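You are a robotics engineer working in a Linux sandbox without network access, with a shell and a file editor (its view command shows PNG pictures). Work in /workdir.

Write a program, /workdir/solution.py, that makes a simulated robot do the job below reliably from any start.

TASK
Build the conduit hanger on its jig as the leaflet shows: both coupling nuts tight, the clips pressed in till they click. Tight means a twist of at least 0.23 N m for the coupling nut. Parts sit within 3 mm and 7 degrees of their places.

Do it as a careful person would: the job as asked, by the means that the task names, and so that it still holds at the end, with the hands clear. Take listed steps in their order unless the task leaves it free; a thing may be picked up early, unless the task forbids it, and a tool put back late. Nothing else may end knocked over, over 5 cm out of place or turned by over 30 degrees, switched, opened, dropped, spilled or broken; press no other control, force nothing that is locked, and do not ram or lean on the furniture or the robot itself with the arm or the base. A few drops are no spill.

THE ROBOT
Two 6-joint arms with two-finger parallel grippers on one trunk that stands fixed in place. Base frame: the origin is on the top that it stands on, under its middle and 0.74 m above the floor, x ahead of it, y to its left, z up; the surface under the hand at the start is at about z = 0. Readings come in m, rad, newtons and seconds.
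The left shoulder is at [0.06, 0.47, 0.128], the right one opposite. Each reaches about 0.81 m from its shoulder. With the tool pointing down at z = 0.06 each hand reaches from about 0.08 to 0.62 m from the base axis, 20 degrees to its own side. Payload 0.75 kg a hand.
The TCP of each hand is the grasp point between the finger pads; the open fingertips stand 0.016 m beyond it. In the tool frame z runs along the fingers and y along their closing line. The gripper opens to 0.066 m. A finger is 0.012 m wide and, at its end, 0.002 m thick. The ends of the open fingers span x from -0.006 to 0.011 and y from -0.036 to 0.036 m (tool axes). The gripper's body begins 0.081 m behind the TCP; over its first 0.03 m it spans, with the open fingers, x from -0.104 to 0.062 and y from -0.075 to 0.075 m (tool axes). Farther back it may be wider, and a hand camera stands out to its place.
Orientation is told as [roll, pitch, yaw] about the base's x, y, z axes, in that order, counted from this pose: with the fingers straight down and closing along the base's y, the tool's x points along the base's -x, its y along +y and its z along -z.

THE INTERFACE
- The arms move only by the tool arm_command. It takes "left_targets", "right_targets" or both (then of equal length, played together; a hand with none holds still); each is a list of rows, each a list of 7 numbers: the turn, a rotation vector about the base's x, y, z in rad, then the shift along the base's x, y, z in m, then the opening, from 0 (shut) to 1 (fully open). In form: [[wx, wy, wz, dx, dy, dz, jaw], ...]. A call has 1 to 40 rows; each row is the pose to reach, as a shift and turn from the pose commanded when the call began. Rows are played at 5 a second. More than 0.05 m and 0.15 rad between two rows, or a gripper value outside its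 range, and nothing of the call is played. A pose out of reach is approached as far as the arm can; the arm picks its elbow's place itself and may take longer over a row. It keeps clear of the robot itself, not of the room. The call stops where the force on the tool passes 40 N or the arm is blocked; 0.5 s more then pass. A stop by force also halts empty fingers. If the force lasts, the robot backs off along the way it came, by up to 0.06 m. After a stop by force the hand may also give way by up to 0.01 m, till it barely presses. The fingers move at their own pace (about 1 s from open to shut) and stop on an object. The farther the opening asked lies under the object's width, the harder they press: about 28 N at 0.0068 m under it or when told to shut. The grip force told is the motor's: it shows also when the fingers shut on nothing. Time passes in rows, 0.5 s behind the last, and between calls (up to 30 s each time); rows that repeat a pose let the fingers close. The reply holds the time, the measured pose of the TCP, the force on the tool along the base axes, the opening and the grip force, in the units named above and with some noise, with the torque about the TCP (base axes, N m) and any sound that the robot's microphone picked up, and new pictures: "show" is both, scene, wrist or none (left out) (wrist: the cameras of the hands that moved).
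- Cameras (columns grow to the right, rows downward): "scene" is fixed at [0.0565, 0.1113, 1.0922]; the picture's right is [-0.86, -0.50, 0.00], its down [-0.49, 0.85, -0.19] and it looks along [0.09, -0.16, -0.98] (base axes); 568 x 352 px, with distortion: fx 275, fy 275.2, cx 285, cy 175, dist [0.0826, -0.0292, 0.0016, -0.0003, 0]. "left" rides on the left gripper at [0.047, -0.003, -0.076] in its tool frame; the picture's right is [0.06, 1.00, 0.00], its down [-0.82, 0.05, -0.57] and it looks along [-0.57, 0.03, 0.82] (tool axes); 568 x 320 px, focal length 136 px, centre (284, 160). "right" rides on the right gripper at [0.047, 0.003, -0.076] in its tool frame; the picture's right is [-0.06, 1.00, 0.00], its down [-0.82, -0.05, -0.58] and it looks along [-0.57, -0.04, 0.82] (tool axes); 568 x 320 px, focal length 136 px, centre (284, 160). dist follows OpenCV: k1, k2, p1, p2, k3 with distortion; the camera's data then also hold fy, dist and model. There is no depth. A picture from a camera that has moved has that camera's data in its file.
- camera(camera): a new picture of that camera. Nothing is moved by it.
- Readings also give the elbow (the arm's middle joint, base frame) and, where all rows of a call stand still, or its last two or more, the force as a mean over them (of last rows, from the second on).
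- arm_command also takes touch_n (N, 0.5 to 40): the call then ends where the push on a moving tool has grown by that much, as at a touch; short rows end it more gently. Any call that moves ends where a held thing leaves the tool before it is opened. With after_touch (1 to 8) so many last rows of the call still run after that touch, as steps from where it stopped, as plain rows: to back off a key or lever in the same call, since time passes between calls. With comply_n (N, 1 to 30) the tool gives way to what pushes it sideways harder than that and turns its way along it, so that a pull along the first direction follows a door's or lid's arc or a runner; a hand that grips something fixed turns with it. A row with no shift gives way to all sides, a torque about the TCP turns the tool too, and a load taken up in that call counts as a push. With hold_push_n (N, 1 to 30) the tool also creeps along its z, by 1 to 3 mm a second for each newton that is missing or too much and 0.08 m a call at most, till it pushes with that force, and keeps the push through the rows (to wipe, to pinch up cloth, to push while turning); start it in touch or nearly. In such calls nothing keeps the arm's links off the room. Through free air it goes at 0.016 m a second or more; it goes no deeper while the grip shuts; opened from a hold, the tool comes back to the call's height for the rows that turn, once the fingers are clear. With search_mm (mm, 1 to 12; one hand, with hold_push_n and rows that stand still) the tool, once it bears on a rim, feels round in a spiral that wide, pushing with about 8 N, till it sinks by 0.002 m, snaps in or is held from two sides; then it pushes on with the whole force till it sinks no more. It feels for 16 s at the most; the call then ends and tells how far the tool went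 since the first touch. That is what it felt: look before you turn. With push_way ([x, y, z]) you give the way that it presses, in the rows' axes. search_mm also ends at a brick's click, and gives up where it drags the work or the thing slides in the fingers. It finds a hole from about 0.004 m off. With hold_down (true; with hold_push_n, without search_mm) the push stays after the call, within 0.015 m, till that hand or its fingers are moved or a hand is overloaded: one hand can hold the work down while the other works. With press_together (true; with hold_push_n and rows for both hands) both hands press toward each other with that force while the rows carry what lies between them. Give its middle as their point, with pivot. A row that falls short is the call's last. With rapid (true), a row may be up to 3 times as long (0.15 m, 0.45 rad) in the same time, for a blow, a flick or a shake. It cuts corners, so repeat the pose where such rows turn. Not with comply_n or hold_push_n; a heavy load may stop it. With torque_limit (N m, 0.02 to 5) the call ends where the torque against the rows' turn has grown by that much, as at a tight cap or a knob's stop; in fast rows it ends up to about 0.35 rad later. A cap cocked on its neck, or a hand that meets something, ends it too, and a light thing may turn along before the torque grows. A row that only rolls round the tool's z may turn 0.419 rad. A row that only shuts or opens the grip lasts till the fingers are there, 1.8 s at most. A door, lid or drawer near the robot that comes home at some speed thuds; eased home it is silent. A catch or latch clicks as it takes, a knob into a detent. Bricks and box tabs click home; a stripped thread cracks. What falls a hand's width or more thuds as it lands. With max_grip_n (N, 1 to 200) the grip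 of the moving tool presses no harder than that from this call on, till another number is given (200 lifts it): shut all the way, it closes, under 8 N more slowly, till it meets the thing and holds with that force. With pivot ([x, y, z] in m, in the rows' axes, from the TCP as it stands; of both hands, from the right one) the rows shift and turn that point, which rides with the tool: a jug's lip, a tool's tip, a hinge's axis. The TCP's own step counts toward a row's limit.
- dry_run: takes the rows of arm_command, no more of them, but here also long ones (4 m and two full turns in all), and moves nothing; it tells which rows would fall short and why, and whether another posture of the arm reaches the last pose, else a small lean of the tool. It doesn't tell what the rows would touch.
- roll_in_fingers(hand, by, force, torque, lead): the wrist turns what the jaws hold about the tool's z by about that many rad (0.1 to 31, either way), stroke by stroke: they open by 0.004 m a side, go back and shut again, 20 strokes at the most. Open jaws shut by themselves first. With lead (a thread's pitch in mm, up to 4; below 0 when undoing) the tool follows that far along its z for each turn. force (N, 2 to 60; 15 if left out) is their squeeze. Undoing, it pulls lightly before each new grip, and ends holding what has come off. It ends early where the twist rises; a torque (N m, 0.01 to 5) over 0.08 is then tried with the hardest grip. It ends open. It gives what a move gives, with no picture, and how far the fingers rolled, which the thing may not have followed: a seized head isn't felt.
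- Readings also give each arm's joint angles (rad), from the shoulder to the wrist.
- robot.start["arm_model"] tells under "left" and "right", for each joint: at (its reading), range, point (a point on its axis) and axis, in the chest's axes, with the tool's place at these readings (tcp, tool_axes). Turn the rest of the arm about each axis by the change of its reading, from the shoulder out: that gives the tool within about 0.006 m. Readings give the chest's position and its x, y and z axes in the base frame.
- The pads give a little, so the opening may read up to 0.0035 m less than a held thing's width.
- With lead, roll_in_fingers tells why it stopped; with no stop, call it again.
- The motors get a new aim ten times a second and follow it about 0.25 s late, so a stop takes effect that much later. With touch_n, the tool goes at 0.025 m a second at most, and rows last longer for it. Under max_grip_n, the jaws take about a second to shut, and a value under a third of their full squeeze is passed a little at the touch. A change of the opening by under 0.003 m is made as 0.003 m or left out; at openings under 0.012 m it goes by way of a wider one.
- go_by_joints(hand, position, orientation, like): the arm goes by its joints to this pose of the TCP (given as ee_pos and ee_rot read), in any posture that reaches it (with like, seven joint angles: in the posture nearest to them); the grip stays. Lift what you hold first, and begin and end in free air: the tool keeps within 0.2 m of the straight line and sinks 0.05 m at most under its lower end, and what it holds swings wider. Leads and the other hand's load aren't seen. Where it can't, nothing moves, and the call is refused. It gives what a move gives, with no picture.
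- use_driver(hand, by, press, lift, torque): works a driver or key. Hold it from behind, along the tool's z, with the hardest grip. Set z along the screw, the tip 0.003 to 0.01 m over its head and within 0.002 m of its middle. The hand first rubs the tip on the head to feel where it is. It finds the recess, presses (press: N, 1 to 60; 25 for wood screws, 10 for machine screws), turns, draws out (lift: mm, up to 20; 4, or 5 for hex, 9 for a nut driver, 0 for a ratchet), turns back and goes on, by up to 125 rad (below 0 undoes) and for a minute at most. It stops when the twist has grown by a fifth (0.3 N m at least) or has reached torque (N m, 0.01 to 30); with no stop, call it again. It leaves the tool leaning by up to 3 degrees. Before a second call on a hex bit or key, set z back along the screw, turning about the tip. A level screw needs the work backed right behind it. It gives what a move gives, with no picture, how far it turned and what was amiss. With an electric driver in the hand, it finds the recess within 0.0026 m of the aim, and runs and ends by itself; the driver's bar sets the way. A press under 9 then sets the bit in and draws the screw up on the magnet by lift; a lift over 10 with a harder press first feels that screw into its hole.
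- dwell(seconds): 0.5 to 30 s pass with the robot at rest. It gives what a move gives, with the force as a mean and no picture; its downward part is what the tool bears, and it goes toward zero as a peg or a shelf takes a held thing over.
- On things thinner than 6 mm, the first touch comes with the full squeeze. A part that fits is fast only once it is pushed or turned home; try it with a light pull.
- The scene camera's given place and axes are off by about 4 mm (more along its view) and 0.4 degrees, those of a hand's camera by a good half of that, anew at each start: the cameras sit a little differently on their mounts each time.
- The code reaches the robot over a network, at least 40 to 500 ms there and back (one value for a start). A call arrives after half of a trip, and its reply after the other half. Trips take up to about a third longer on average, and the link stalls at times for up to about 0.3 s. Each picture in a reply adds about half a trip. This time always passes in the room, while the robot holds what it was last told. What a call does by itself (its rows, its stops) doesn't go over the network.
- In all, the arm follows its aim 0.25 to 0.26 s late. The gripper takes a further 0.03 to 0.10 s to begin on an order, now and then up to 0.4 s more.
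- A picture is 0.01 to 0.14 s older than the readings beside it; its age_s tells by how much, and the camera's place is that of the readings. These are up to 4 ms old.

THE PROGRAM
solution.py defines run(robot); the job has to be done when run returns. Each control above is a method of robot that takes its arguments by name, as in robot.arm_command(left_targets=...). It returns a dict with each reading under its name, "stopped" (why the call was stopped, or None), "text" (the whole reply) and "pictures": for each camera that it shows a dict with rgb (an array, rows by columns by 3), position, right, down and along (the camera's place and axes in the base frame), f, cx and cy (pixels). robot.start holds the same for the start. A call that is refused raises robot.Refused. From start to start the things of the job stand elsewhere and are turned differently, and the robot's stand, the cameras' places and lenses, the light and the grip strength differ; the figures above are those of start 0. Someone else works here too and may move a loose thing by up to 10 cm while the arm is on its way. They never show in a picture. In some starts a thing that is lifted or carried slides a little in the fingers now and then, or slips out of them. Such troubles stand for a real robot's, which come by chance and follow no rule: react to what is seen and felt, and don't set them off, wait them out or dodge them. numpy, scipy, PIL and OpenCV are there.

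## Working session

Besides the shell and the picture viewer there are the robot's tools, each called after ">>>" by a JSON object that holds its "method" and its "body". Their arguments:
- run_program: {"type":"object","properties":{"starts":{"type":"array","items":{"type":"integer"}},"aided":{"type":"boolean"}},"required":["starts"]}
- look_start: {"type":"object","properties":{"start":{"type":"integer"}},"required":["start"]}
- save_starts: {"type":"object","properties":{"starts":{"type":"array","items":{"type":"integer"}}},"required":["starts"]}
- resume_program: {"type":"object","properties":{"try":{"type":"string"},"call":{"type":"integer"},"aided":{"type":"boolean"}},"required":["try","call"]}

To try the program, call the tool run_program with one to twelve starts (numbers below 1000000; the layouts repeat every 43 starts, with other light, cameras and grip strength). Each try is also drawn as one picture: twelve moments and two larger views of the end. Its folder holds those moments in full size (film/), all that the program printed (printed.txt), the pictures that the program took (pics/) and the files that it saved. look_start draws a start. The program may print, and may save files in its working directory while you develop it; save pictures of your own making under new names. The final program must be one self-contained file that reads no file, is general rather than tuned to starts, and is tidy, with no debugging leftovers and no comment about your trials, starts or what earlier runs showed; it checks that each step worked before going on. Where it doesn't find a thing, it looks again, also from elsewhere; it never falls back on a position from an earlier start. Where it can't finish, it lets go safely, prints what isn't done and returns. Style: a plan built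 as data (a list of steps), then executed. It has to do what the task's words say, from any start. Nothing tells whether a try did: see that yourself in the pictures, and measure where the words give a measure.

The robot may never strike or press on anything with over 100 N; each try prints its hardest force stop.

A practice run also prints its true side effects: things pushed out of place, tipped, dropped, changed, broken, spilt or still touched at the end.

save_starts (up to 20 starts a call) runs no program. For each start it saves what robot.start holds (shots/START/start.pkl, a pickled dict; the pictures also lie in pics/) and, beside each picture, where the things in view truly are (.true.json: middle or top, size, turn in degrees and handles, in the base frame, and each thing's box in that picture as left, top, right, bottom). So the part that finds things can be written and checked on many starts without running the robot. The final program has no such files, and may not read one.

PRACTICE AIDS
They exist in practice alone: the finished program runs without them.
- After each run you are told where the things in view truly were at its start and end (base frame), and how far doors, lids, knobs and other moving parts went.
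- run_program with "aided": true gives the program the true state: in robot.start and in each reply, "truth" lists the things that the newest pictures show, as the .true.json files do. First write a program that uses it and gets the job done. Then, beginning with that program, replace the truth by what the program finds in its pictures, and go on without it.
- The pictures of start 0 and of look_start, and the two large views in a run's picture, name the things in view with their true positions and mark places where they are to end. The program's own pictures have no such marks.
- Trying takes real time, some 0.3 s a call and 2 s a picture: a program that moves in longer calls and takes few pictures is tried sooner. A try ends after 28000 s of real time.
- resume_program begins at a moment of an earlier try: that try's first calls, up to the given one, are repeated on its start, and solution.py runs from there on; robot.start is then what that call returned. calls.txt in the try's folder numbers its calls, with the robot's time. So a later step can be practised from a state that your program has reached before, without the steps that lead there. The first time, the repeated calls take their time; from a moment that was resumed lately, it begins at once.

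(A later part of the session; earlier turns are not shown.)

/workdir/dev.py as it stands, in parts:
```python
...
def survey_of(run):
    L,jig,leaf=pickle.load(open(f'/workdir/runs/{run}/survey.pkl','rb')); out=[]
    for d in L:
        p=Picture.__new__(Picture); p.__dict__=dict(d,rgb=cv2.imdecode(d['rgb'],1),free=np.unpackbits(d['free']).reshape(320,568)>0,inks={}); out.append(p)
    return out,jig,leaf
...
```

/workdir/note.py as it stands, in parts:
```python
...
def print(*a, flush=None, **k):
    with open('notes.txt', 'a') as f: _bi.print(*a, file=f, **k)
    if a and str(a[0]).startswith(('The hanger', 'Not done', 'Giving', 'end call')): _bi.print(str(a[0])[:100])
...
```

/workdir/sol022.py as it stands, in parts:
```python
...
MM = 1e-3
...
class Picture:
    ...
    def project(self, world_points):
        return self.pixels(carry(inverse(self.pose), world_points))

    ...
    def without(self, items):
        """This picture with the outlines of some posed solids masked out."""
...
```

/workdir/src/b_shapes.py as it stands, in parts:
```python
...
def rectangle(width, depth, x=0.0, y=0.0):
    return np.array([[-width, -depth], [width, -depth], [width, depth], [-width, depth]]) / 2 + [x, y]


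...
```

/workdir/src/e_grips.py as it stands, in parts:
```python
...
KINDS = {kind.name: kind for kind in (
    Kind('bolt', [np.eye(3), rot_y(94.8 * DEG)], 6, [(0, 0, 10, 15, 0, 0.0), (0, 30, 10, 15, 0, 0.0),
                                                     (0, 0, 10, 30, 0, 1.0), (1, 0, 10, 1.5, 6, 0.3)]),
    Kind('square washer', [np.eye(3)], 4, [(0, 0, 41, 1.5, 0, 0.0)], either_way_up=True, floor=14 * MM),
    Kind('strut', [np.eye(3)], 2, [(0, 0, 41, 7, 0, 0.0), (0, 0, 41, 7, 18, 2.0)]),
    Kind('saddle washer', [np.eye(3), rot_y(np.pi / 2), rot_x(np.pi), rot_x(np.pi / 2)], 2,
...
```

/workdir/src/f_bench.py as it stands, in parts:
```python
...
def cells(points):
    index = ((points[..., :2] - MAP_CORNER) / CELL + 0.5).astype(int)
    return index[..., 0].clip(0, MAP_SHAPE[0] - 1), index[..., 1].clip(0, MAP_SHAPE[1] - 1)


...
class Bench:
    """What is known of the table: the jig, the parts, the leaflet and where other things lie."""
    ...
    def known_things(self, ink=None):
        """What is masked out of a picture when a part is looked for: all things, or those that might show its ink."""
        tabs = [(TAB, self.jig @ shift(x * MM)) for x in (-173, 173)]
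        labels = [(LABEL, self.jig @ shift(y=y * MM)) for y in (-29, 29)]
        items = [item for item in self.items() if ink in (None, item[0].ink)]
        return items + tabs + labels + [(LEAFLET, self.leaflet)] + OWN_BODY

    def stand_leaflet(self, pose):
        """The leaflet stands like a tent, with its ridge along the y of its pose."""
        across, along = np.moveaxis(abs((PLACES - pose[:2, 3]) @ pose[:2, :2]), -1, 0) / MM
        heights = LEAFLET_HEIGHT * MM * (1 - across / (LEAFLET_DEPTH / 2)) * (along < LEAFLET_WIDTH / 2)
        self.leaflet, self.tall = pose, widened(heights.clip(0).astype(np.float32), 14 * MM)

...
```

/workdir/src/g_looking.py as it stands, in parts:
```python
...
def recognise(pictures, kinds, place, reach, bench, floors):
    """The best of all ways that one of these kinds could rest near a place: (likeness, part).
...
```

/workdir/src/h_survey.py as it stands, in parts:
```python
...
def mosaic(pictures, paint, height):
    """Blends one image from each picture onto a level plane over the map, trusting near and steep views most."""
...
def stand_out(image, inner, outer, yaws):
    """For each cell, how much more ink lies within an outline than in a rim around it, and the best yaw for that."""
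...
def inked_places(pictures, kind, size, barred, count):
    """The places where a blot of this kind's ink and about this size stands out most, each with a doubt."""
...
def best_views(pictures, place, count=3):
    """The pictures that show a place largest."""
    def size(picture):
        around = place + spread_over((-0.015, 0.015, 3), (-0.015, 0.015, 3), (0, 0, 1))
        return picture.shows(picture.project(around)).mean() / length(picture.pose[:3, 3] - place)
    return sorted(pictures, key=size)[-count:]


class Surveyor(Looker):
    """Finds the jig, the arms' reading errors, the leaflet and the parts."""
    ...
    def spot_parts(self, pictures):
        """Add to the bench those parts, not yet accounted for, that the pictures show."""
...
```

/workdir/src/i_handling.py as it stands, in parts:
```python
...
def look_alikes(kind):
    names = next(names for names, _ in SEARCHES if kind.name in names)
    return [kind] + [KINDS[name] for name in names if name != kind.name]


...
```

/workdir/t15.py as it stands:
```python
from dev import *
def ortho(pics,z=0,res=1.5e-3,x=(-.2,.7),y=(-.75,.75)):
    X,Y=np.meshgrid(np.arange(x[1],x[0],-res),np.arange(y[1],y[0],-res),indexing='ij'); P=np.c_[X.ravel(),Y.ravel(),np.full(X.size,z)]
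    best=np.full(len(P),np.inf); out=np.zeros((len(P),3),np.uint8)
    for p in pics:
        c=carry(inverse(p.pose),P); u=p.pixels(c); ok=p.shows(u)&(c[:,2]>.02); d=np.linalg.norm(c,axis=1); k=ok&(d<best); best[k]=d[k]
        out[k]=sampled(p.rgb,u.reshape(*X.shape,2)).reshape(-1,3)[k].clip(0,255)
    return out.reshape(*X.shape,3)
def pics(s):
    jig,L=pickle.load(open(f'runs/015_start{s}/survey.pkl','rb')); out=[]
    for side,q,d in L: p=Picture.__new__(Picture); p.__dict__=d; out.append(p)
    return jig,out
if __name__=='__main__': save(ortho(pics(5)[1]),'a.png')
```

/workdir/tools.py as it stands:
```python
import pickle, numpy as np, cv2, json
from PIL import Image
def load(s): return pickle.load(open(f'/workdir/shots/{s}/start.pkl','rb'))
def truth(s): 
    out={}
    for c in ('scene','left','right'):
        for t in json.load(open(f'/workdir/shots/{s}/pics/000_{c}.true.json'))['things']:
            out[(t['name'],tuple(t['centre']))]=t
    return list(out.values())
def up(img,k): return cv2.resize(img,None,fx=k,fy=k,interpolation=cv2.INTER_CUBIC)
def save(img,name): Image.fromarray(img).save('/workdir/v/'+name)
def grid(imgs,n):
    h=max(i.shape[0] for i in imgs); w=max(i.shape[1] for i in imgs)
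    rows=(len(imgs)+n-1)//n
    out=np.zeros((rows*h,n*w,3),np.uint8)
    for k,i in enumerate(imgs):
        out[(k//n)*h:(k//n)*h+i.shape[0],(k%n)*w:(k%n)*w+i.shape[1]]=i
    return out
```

```bash
cd /workdir; python summ.py 023 | cut -c1-260 | uniq -f1
```

```text
023_start44 BUILT N 33 ['end call 633 t 1521 cpu 128 MB 201'] aside0
   0:Lx3 1:Lx8 2:L 3:L 4:L 5:L 5:L 6:L 7:LL[34.9 0.42] 8:RR[35.0 0.44] 9:LL 10:RL 11:RR 12:RRx3
   5@220 {#228 stopped in row 11 (left hand): the held thing left the tool; the commanded pose is now the measured one}
   5@220 T stopped in row 11 (left hand): the held thing left the tool; the commanded pose is now the measured one.
023_start45 BUILT N 33 ['end call 573 t 1425 cpu 122 MB 200'] aside0
   0:L 1:Lx3 2:L 3:L 4:L 5:L 6:L 7:RLL[35.0 0.45] 8: 8:RR[35.0 0.40] 9:RR 10:RR 11:RR 12:RRR
   8@317 T a pose was out of reach.
023_start47 BUILT N 33 ['end call 578 t 1451 cpu 122 MB 201'] aside0
   0:L 1:L 2:L 3:L 4:L 5:L 6:L 7:LLL(s0.75)[35.1 0.42] 8:RR[35.0 0.38] 9:L 10:RL 11:RRR 12:RR
023_start49 FAILED N 32 ['end call 623 t 2000 cpu 324 MB 198'] aside0
   0:L 1: 1: 1: 1: 1: 1: 1: 1: 1: 1: 1: 1:
   1@87 T no bolt can be found.
   1@620 Giving up: the bolt at +125 mm did not work out.
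   1@620 Not done: the bolt at +125 mm; the square washer at -125 mm; the square washer at +125 mm; the strut at +0 mm; the saddle washer a
023_start50 BUILT N 33 ['end call 635 t 1568 cpu 118 MB 200'] aside0
   0:Lx3 1:Lx4 2:L 3:L 4:L 5:L 6:L 7:RL[35.0 0.44] 8:RR[35.0 0.37] 9:RL 10:LL 11:RL 12:RR(s0.64)
023_start52 FAILED N 33 ['end call 781 t 2112 cpu 235 MB 197'] aside0
   0:L 1:L 2:L 3:L 4:L 5:L 6:L 7:RL[35.0 0.38] 8:(s0.66) 8: 8: 8: 8: 8: 8: 8: 8: 8: 8: 8:
   8@304 T no coupling nut lies where one was seen.
   8@310 T no coupling nut can be found.
   8@778 Giving up: the coupling nut at +125 mm did not work out.
   8@778 Not done: the coupling nut at +125 mm; the small clip at -75 mm; the large clip at -25 mm; the large clip at +25 mm; the small cli
023_start53 BUILT N 33 ['end call 641 t 1447 cpu 130 MB 199'] aside0
   0:Lx7 1:LR(s0.79) 2:L 2:R(s0.68) 3:R 4:R 5:L 6:LR 7:RR[35.0 0.41] 8:RR[35.0 0.41] 9:RR 10:R 11:RRR 12:RLR
   2@130 T it does not sit in its place.
023_start54 BUILT N 33 ['end call 696 t 1674 cpu 150 MB 200'] aside0
   0:R 1:L 2:L 3:L 4:L 5:L 6:L 7:RR 7:L[34.9 0.39] 8:RLR[35.0 0.40] 9:RL 10:RR 11:RR 11:RLx2 12:R 12:R(s0.43) 12: 12:RLx2
   7@226 {#247 stopped in row 27 (right hand): the held thing left the tool; the commanded pose is now the measured one}
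   7@226 T stopped in row 27 (right hand): the held thing left the tool; the commanded pose is now the measured one.
   11@519 {#540 stopped in row 31 (right hand): the held thing left the tool; the commanded pose is now the measured one}
   11@519 T stopped in row 31 (right hand): the held thing left the tool; the commanded pose is now the measured one.
   12@605 {#612 stopped in row 4 (right hand): the force on the tool changed by as much as was asked; the commanded pose now lies on the row
   12@605 T stopped in row 4 (right hand): the force on the tool changed by as much as was asked; the commanded pose now lies on the row's l
   12@614 T no small clip lies where one was seen.
023_start55 BUILT N 33 ['end call 680 t 1664 cpu 129 MB 199'] aside0
   0:R 1:R 2:L 3:L 4:R 5:L 6:L 7:RL[35.0 0.39] 8:R 8:RRR[35.0 0.40] 9:RLx7 10:RR 11:R 11:RRR 12:Rx4
   8@320 {#329 stopped in row 6 (right hand): the held thing left the tool; the commanded pose is now the measured one}
   8@320 T stopped in row 6 (right hand): the held thing left the tool; the commanded pose is now the measured one.
   11@577 T a pose was out of reach.
023_start56 BUILT N 33 ['end call 575 t 1358 cpu 130 MB 196'] aside0
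   0:L 1:R 2:L 3:L 4:(s0.28) 4:R 5:L 6:L 7:RLL[35.0 0.38] 8:RRR[35.0 0.38] 9:RR 10:RLL 11:RR 12:RRx2
   4@133 T no strut lies where one was seen.
```

```bash
cd /workdir; grep -h "spot" runs/023_start49/notes.txt | grep -E "bolt|nut" | head -30 | cut -c1-80 | paste - - ; echo; grep -E "spot (bolt|coup)" runs/023_start52/notes.txt | head -10 | paste - -; sed -n '/== step 8/,$p' runs/023_start52/notes.txt | head -24 | cut -c1-200; grep -oh " N [0-9]*" runs/023_start4*/notes.txt | sort | uniq -c
```

```text
 spot coupling nut 0.93 0.00 [226 -399 8.4]	 spot coupling nut 0.61 0.30 [238 606 8.6]
 spot coupling nut 0.39 0.30 [244 28 16]	 spot coupling nut 0.64 0.30 [393 -454 8.8]
 spot bolt 0.82 0.30 [148 -30 24]	 spot coupling nut 0.33 0.30 [171 616 9.3]
 spot bolt 0.23 0.30 [9.7 -593 6.8]	 spot coupling nut 0.36 0.30 [286 -49 15]
 spot coupling nut 0.68 0.30 [631 69 8.9]	 spot bolt 1.04 0.30 [148 -29 24]
 spot coupling nut 0.95 0.30 [219 -206 8.7]	 spot coupling nut 0.60 0.00 [243 32 15]
 spot coupling nut 0.56 0.30 [392 -460 8.9]	 spot coupling nut 0.19 0.30 [228 -295 8.5]
 spot bolt 0.49 0.00 [20 574 7.1]	 spot coupling nut 0.52 0.30 [134 609 8.9]
 spot coupling nut 0.59 0.30 [621 76 8.4]	 spot coupling nut 0.61 0.30 [247 -213 8.3]
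 spot bolt 0.54 0.30 [385 -507 6.8]	 spot coupling nut 0.39 0.00 [212 29 15]
 spot coupling nut 0.17 0.30 [31 -73 8.5]	 spot coupling nut 0.34 0.30 [103 609 8.6]
 spot coupling nut 0.30 0.00 [16 569 8.6]	 spot coupling nut 0.61 0.30 [394 -449 8.5]
 spot coupling nut 0.79 0.30 [210 607 9.2]	 spot coupling nut 0.60 0.30 [149 607 9.2]
 spot coupling nut 0.72 0.30 [216 -237 8.3]	 spot coupling nut 0.46 0.30 [523 605 8.6]
 spot coupling nut 0.41 0.30 [530 70 8.4]	 spot coupling nut 0.55 0.30 [237 606 9.5]

 spot bolt 1.19 0.00 [90 350 25]	 spot bolt 1.24 0.00 [116 291 25]
 spot coupling nut 0.74 0.00 [364 -36 8.2]	 spot coupling nut 0.78 0.00 [186 -342 8.8]
 spot coupling nut 0.68 0.30 [391 -180 8.7]	 spot coupling nut 0.56 0.30 [226 -659 9.4]
 spot bolt 0.46 0.00 [210 -76 34]	 spot bolt 0.31 0.00 [34 241 24]
 spot coupling nut 0.37 0.00 [240 184 8.7]	 spot coupling nut 0.57 0.30 [398 -245 8.4]
== step 8 coupling nut call 304 t 822 cpu 86
 study bolt rest 0 0.66 [16 20 20] [0.6 0.5 1.8 -0.4 -0.4 -1.4] [187 -343 22] [1.3 0.2 14]
   truth [229 -75  42] -90.0 0 mine [187 -343 24]
 spot coupling nut 0.57 0.30 [398 -245 8.4]
 spot coupling nut 0.88 0.30 [190 -657 8.5]
 spot coupling nut 0.69 0.30 [252 -657 15]
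 spot bolt 0.39 0.30 [-105 -256 7.0]
 spot coupling nut 0.23 0.00 [220 -214 8.6]
 spot coupling nut 0.35 0.30 [398 -656 8.4]
Trouble with the coupling nut at +125 mm: no coupling nut lies where one was seen.

== step 8 coupling nut call 310 t 843 cpu 91
 spot bolt 0.53 0.30 [392 -216 7.2]
 spot bolt 0.53 0.00 [326 187 24]
 spot coupling nut 0.46 0.30 [208 -660 16]
 spot bolt 0.36 0.00 [35 243 24]
 spot coupling nut 0.56 0.30 [144 -659 15]
 spot bolt 0.43 0.00 [223 -224 24]
 spot coupling nut 0.64 0.30 [379 -113 8.2]
 spot coupling nut 0.79 0.30 [219 -658 8.3]
 spot coupling nut 0.51 0.30 [150 -658 8.4]
 spot coupling nut 0.32 0.00 [28 245 9.6]
 spot bolt 0.29 0.00 [327 186 24]
 spot bolt 0.62 0.30 [383 -123 6.7]
      6  N 
     12  N 32
     47  N 33
      3  N 34
```

```bash
cd /workdir; cat > t41.py <<'EOF'
from dev import *
import t15
ims=[]
for run,c in (('023_start49',(.387,-.115)),('023_start52',(.188,-.344))):
    pics,jig,leaf=survey_of(run); place=np.r_[c,.01]
    S=Surveyor.__new__(Surveyor); S.bench=b=Bench(); b.jig=jig; b.stand_leaflet(leaf); globals()['VERBOSE']=False
    import dev; dev.VERBOSE=False
    S.spot_parts(pics)
    b.parts=[p for p in b.parts if p.kind.name not in('bolt','coupling nut')]
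    views=[p.without(b.known_things('metal')) for p in pics]
    for p in best_views(pics,place,4):
        v=p.without(b.known_things('metal')); u=p.project(place); x=int(np.clip(u[0]-45,0,568-90)); y=int(np.clip(u[1]-45,0,320-90))
        im=p.rgb.copy(); im[~v.free]=im[~v.free]//2+[60,0,0]; ims.append(up(im[y:y+90,x:x+90],3))
    ink=mosaic(views,lambda p:p.ink('metal')/255,.01); i,j=cells(place); ims.append(cv2.resize(np.dstack([np.uint8(ink[i-45:i+45,j-45:j+45][::-1,::-1]*255)]*3),None,fx=3,fy=3,interpolation=0))
    merit,_=stand_out(ink,rectangle(16,16),rectangle(46,46),[0]); print(merit[i-6:i+7,j-6:j+7].max())
    for l,d in inked_places(views,KINDS['bolt'],(16,16),b.misleading,20): print((l*1e3).round()[:2],d,merit[cells(l)].round(2),end='; ')
    print(); print(recognise(best_views(views,place),look_alikes(KINDS['bolt']),place,12*MM,b,[0.0]))
save(grid(ims,5),'a.png')
EOF
python t41.py
```

```text
2.585018421541463e-08
[ 230. -402.] 0.0 0.57; [242. 604.] 0.3 0.57; [242.  34.] 0.3 0.45; [ 390. -464.] 0.3 0.43; [148. -30.] 0.3 0.42; [170. 604.] 0.3 0.38; [  22. -588.] 0.3 0.36; [284. -38.] 0.3 0.28; [630.  74.] 0.3 0.27; [470. 606.] 0.3 0.26; [ 516. -238.] 0.0 0.25; [218. -88.] 0.3 0.23; [456. 130.] 0.3 0.22; [ 214. -466.] 0.0 0.21; [ 228. -288.] 0.0 0.19; [ 240. -464.] 0.0 0.15; [ -60. -462.] 0.3 0.15; [130. 604.] 0.3 0.26; [ 504. -262.] 0.0 0.12; [222.  98.] 0.0 0.12; 
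(np.float32(0.0), <dev.Part object at 0x7f0f828c2f90>)
0.4671584665775299
[ 90. 350.] 0.0 0.67; [116. 290.] 0.0 0.67; [366. -36.] 0.0 0.47; [ 184. -342.] 0.0 0.47; [ 388. -176.] 0.3 0.44; [ 222. -654.] 0.3 0.39; [214. -82.] 0.0 0.34; [ 42. 242.] 0.0 0.34; [238. 192.] 0.0 0.33; [ 166. -654.] 0.3 0.32; [ 558. -652.] 0.3 0.24; [-68. 466.] 0.3 0.22; [ 384. -150.] 0.3 0.42; [ 220. -226.] 0.0 0.2; [ 610. -650.] 0.3 0.19; [242. -82.] 0.0 0.34; [ 136. -180.] 0.0 0.17; [ 164. -164.] 0.0 0.15; [ -68. -470.] 0.3 0.14; [ 142. -156.] 0.0 0.13; 
(np.float64(0.783537861855881), <dev.Part object at 0x7f0f828c33f0>)
```

View /workdir/v/a.png

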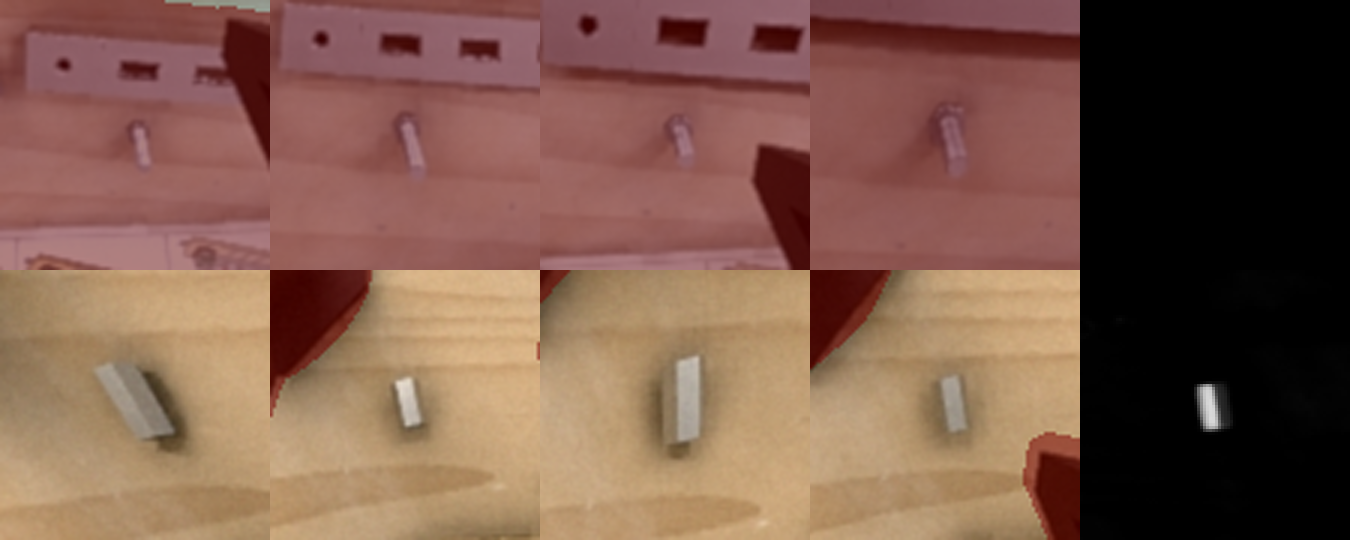

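```bash
cd /workdir && wc -l src/* && cat src/a_geometry.py src/b_shapes.py
```

```text
   142 src/a_geometry.py
   130 src/b_shapes.py
   275 src/c_vision.py
   211 src/d_arm.py
   118 src/e_grips.py
   266 src/f_bench.py
   114 src/g_looking.py
   228 src/h_survey.py
   196 src/i_handling.py
   171 src/j_fitting.py
   179 src/k_job.py
  2030 total
"""Builds the conduit hanger on its jig with two arms, guided by the hand cameras."""
import collections
import copy
import itertools

import cv2
import numpy as np
from scipy import fft, ndimage
from scipy.optimize import least_squares
from scipy.spatial import cKDTree
from scipy.spatial.transform import Rotation

MM = 1e-3
DEG = np.pi / 180
UP = np.array([0.0, 0.0, 1.0])


class Trouble(Exception):
    """A step did not work out; the caller may look again and retry."""


# ---------------------------------------------------------------- rigid motions

def rot_x(a):
    c, s = np.cos(a), np.sin(a)
    return np.array([[1, 0, 0], [0, c, -s], [0, s, c]])


def rot_y(a):
    c, s = np.cos(a), np.sin(a)
    return np.array([[c, 0, s], [0, 1, 0], [-s, 0, c]])


def rot_z(a):
    c, s = np.cos(a), np.sin(a)
    return np.array([[c, -s, 0], [s, c, 0], [0, 0, 1]])


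def frame(turn=None, place=(0, 0, 0)):
    T = np.eye(4)
    if turn is not None:
        T[:3, :3] = turn
    T[:3, 3] = place
    return T


def shift(x=0.0, y=0.0, z=0.0):
    return frame(None, (x, y, z))


def inverse(T):
    return frame(T[:3, :3].T, -T[:3, :3].T @ T[:3, 3])


def carry(T, points):
    return np.asarray(points) @ T[:3, :3].T + T[:3, 3]


def nudged(T, step):
    """T turned about its own origin by step[:3] and shifted by step[3:], both in the outer axes."""
    return frame(Rotation.from_rotvec(step[:3]).as_matrix() @ T[:3, :3], T[:3, 3] + step[3:])


def step_to(A, B):
    """The step that nudges B onto A."""
    return np.r_[Rotation.from_matrix(A[:3, :3] @ B[:3, :3].T).as_rotvec(), A[:3, 3] - B[:3, 3]]


def length(v):
    return float(np.linalg.norm(v))


FINGERS_DOWN = np.diag([-1.0, 1.0, -1.0])


def tool_pose(place, yaw=0.0, pitch=0.0, roll=0.0):
    return frame(rot_z(yaw) @ rot_y(pitch) @ rot_x(roll) @ FINGERS_DOWN, place)


# ---------------------------------------------------------------- kinematics

SIDE = {'left': 1, 'right': -1}
UPPER_ARM, FOREARM, HAND = np.array([0.0596, 0.0, 0.3]), 0.3, 0.1998


def shoulder(side):
    return np.array([0.06, 0.47 * SIDE[side], 0.128])


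def chain(q, side):
    """The tool's pose, and a point on and the direction of each joint's axis."""
    base = rot_z(q[0])
    upper = base @ rot_y(q[1])
    fore = upper @ rot_y(q[2])
    rolled = fore @ rot_z(q[3])
    bent = rolled @ rot_y(q[4])
    start = shoulder(side)
    elbow = start + upper @ UPPER_ARM
    wrist = elbow + fore[:, 2] * FOREARM
    points = np.array([start, start, elbow, wrist, wrist, wrist])
    axes = np.array([UP, base[:, 1], base[:, 1], fore[:, 2], rolled[:, 1], bent[:, 2]])
    return frame(bent @ rot_z(q[5]), wrist + bent[:, 2] * HAND), points, axes


def forward(q, side):
    return chain(q, side)[0]


def jacobian(q, side, point=None):
    T, points, axes = chain(q, side)
    return np.vstack([axes.T, np.cross(axes, (T[:3, 3] if point is None else point) - points).T])


def joints_for(T, side):
    """Joint angles for a pose or a stack of poses, elbow up; NaN where the arm is too short."""
    turn = T[..., :3, :3]
    wrist = T[..., :3, 3] - turn[..., 2] * HAND - shoulder(side)
    out, span = np.hypot(wrist[..., 0], wrist[..., 1]), length(UPPER_ARM)
    crook = np.arctan2(UPPER_ARM[0], UPPER_ARM[2])
    with np.errstate(invalid='ignore'):
        bend = np.arccos((out ** 2 + wrist[..., 2] ** 2 - span ** 2 - FOREARM ** 2) / (2 * span * FOREARM))
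    q0 = np.arctan2(wrist[..., 1], wrist[..., 0])
    q1 = np.arctan2(out, wrist[..., 2]) - np.arctan2(FOREARM * np.sin(bend), span + FOREARM * np.cos(bend)) - crook
    q2 = bend + crook
    c, s, ce, se = (v[..., None] for v in (np.cos(q0), np.sin(q0), np.cos(q1 + q2), np.sin(q1 + q2)))
    ahead = c * turn[..., 0, :] + s * turn[..., 1, :]
    x, y = ce * ahead - se * turn[..., 2, :], c * turn[..., 1, :] - s * turn[..., 0, :]
    z = se * ahead + ce * turn[..., 2, :]
    return np.stack([q0, q1, q2, np.arctan2(y[..., 2], x[..., 2]), np.arccos(np.clip(z[..., 2], -1, 1)),
                     np.arctan2(z[..., 1], -z[..., 0])], -1)


def gravity_torques(q, side):
    """Roughly what the arm's own weight asks of each joint, in N m."""
    T, points, axes = chain(q, side)
    masses = [(1, 1.0, (points[0] + points[2]) / 2), (2, 1.0, (points[2] + points[3]) / 2),
              (5, 0.9, points[3] + 0.07 * T[:3, 2] - 0.015 * T[:3, 0])]
    torques = np.zeros(6)
    for last, mass, centre in masses:
        arm = centre - points
        torques[:last + 1] += (9.8 * mass * (arm[:, 0] * axes[:, 1] - arm[:, 1] * axes[:, 0]))[:last + 1]
    return torques


# ---------------------------------------------------------------- shapes (outlines in mm)

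def rectangle(width, depth, x=0.0, y=0.0):
    return np.array([[-width, -depth], [width, -depth], [width, depth], [-width, depth]]) / 2 + [x, y]


def arc(radius, angles, x=0.0, y=0.0):
    return np.c_[radius * np.cos(angles) + x, radius * np.sin(angles) + y]


def circle(diameter, x=0.0):
    return arc(diameter / 2, np.arange(16) * np.pi / 8, x)


def hexagon(across_flats):
    return arc(across_flats / np.sqrt(3), (np.arange(6) + 0.5) * np.pi / 3)


SIDEWAYS = frame(rot_x(np.pi / 2))


class Prism:
    """An outline with holes, drawn out along the z of its own axes."""

    def __init__(self, outline, low, high, holes=(), axes=np.eye(4)):
        loops = [np.asarray(outline) * MM] + [np.asarray(hole)[::-1] * MM for hole in holes]
        self.corners = np.vstack(loops)
        self.sides = np.vstack([np.roll(loop, -1, 0) - loop for loop in loops])
        self.sides_before = np.vstack([loop - np.roll(loop, 1, 0) for loop in loops])
        self.low, self.high, self.axes, self.back = low * MM, high * MM, axes, inverse(axes)
        self.rings = [carry(axes, np.c_[loops[0], np.full(len(loops[0]), z)]) for z in (self.low, self.high)]

    def edges(self):
        """Each edge as its start, its run and the normals of its two faces."""
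        for corner, side, before in zip(self.corners, self.sides, self.sides_before):
            out, out_before = (np.r_[s[1], -s[0], 0] / length(s) for s in (side, before))
            for start, *ways in ((np.r_[corner, self.high], np.r_[side, 0], UP, out),
                                 (np.r_[corner, self.low], np.r_[side, 0], -UP, out),
                                 (np.r_[corner, self.low], UP * (self.high - self.low), out_before, out)):
                yield carry(self.axes, start), *(self.axes[:3, :3] @ way for way in ways)

    def contains(self, points):
        p = carry(self.back, points)
        with np.errstate(all='ignore'):
            share = (p[:, 1:2] - self.corners[:, 1]) / self.sides[:, 1]
            crossed = (share >= 0) & (share < 1) & (self.corners[:, 0] + share * self.sides[:, 0] > p[:, :1])
        return (crossed.sum(1) % 2 == 1) & (p[:, 2] > self.low) & (p[:, 2] < self.high)

    def hit(self, origin, rays):
        """How many ray lengths lie between the origin and the prism; infinite for a miss."""
        o, d = carry(self.back, origin), rays @ self.back[:3, :3].T
        e, w = self.sides, self.corners - o[:2]
        with np.errstate(all='ignore'):
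            det = d[:, :1] * e[:, 1] - d[:, 1:2] * e[:, 0]
            t = (w[:, 0] * e[:, 1] - w[:, 1] * e[:, 0]) / det
            share = (w[:, 0] * d[:, 1:2] - w[:, 1] * d[:, :1]) / det
            crossed, z = (share >= 0) & (share < 1), o[2] + t * d[:, 2:]
            first = np.where(crossed & (t > 0) & (z >= self.low) & (z <= self.high), t, np.inf).min(1)
            for level in (self.low, self.high):
                cap = (level - o[2]) / d[:, 2]
                inside = (crossed & (t > cap[:, None])).sum(1) % 2 == 1
                first = np.where(inside & (cap > 0) & (cap < first), cap, first)
        return first


class Solid:
    """A union of prisms in one colour class, with points about 1 mm apart along its true edges."""

    def __init__(self, ink, *prisms):
        self.ink, self.prisms = ink, prisms
        rows = []
        for start, run, n1, n2 in itertools.chain(*(prism.edges() for prism in prisms)):
            count = max(1, round(length(run) / MM))
            rows += [(start + run * (k + 0.5) / count, run / count, n1, n2) for k in range(count)]
        points, runs, n1, n2 = np.array(rows).transpose(1, 0, 2)
        across = np.cross(runs, n1) / np.linalg.norm(runs, axis=1, keepdims=True)
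        filled = sum(self.contains(points + 0.1 * MM * (np.cos(a) * n1 + np.sin(a) * across)) * 1
                     for a in (np.arange(8) + 0.5) * np.pi / 4)
        blunt = (n1 * n2).sum(1) > 0.8
        real = np.where(blunt, filled < 6, (filled != 4) & (filled != 8))
        self.points, self.runs, self.n1, self.n2 = points[real], runs[real], n1[real], n2[real]
        self.sharp, self.rank = ~blunt[real], np.arange(real.sum()) * 0.6180340 % 1
        self.corners = np.vstack([ring for prism in prisms for ring in prism.rings])
        self.centre = (self.corners.min(0) + self.corners.max(0)) / 2
        self.radius = np.linalg.norm(self.corners - self.centre, axis=1).max()

    def contains(self, points):
        return np.any([prism.contains(points) for prism in self.prisms], 0)

    def hit(self, origin, rays):
        to_centre = self.centre - origin
        along = rays @ to_centre / np.linalg.norm(rays, axis=1)
        near = np.nonzero(to_centre @ to_centre - along ** 2 < self.radius ** 2)[0]
        first = np.full(len(rays), np.inf)
        if len(near):
            first[near] = np.min([prism.hit(origin, rays[near]) for prism in self.prisms], 0)
        return first


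def clip_solid(ink, radius):
    angles, middle = np.radians(np.linspace(-214.2, 34.2, 11)), radius + 10.7
    ring = np.vstack([arc(radius + 0.1, angles, 0, middle), arc(radius - 3.9, angles[::-1], 0, middle)])
    return Solid(ink, Prism(ring, -11, 11, axes=SIDEWAYS), Prism(rectangle(2 * radius - 0.5, 22), 8, 13.4),
                 Prism(rectangle(25.8, 11.5), 0, 8))


BOARD_TOP, TRAY_FLOOR, TRAY_RIM, HALF_SPAN = 18 * MM, 24.4 * MM, 27.9 * MM, 125 * MM
POCKET = Solid('dark', Prism(rectangle(51, 51), 18, 27.9, [rectangle(45, 45)]),
               Prism(rectangle(45, 45), 18, 24.4, [hexagon(18)]))
BOARD = Solid(None, Prism(rectangle(320, 80), 0, 18))
TAB, LABEL = Solid(None, Prism(rectangle(26, 28), 0, 6)), Solid(None, Prism(rectangle(136, 17), 17, 18))
LEAFLET_WIDTH, LEAFLET_DEPTH, LEAFLET_HEIGHT = 420, 193, 265
LEAFLET = Solid(None, Prism([[-LEAFLET_DEPTH / 2, 0], [LEAFLET_DEPTH / 2, 0], [0, LEAFLET_HEIGHT]],
                            -LEAFLET_WIDTH / 2, LEAFLET_WIDTH / 2, axes=SIDEWAYS))
OWN_BODY = [(Solid(None, Prism(circle(96), 0, 60)), np.eye(4)),
            *[(Solid(None, Prism(circle(206), 0, 20)), shift(*shoulder(side)[:2])) for side in SIDE]]
SOLIDS = {
    'bolt': Solid('metal', Prism(hexagon(17), 0, 6.4), Prism(circle(10), 6.4, 48)),
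    'square washer': Solid('yellow', Prism(rectangle(41, 41), 0, 6, [circle(11.4)])),
    'strut': Solid('metal', Prism(rectangle(300, 41), 19, 21, [circle(11.5, x) for x in (-125, 125)]
                                  + [rectangle(26.9, 13.7, x) for x in (-75, -25, 25, 75)]),
                   *[Prism(rectangle(300, 2, 0, y), 0, 19) for y in (-19.5, 19.5)]),
    'saddle washer': Solid('green', Prism(rectangle(40, 52), 10.6, 16, [circle(11.4)]),
                           *[Prism(rectangle(40, 4.5, 0, y), 0, 10.6) for y in (-23.75, 23.75)]),
    'coupling nut': Solid('metal', Prism(hexagon(17), 0, 30, [circle(10)])),
    'small clip': clip_solid('blue', 15.5),
    'large clip': clip_solid('orange', 19),
}
```

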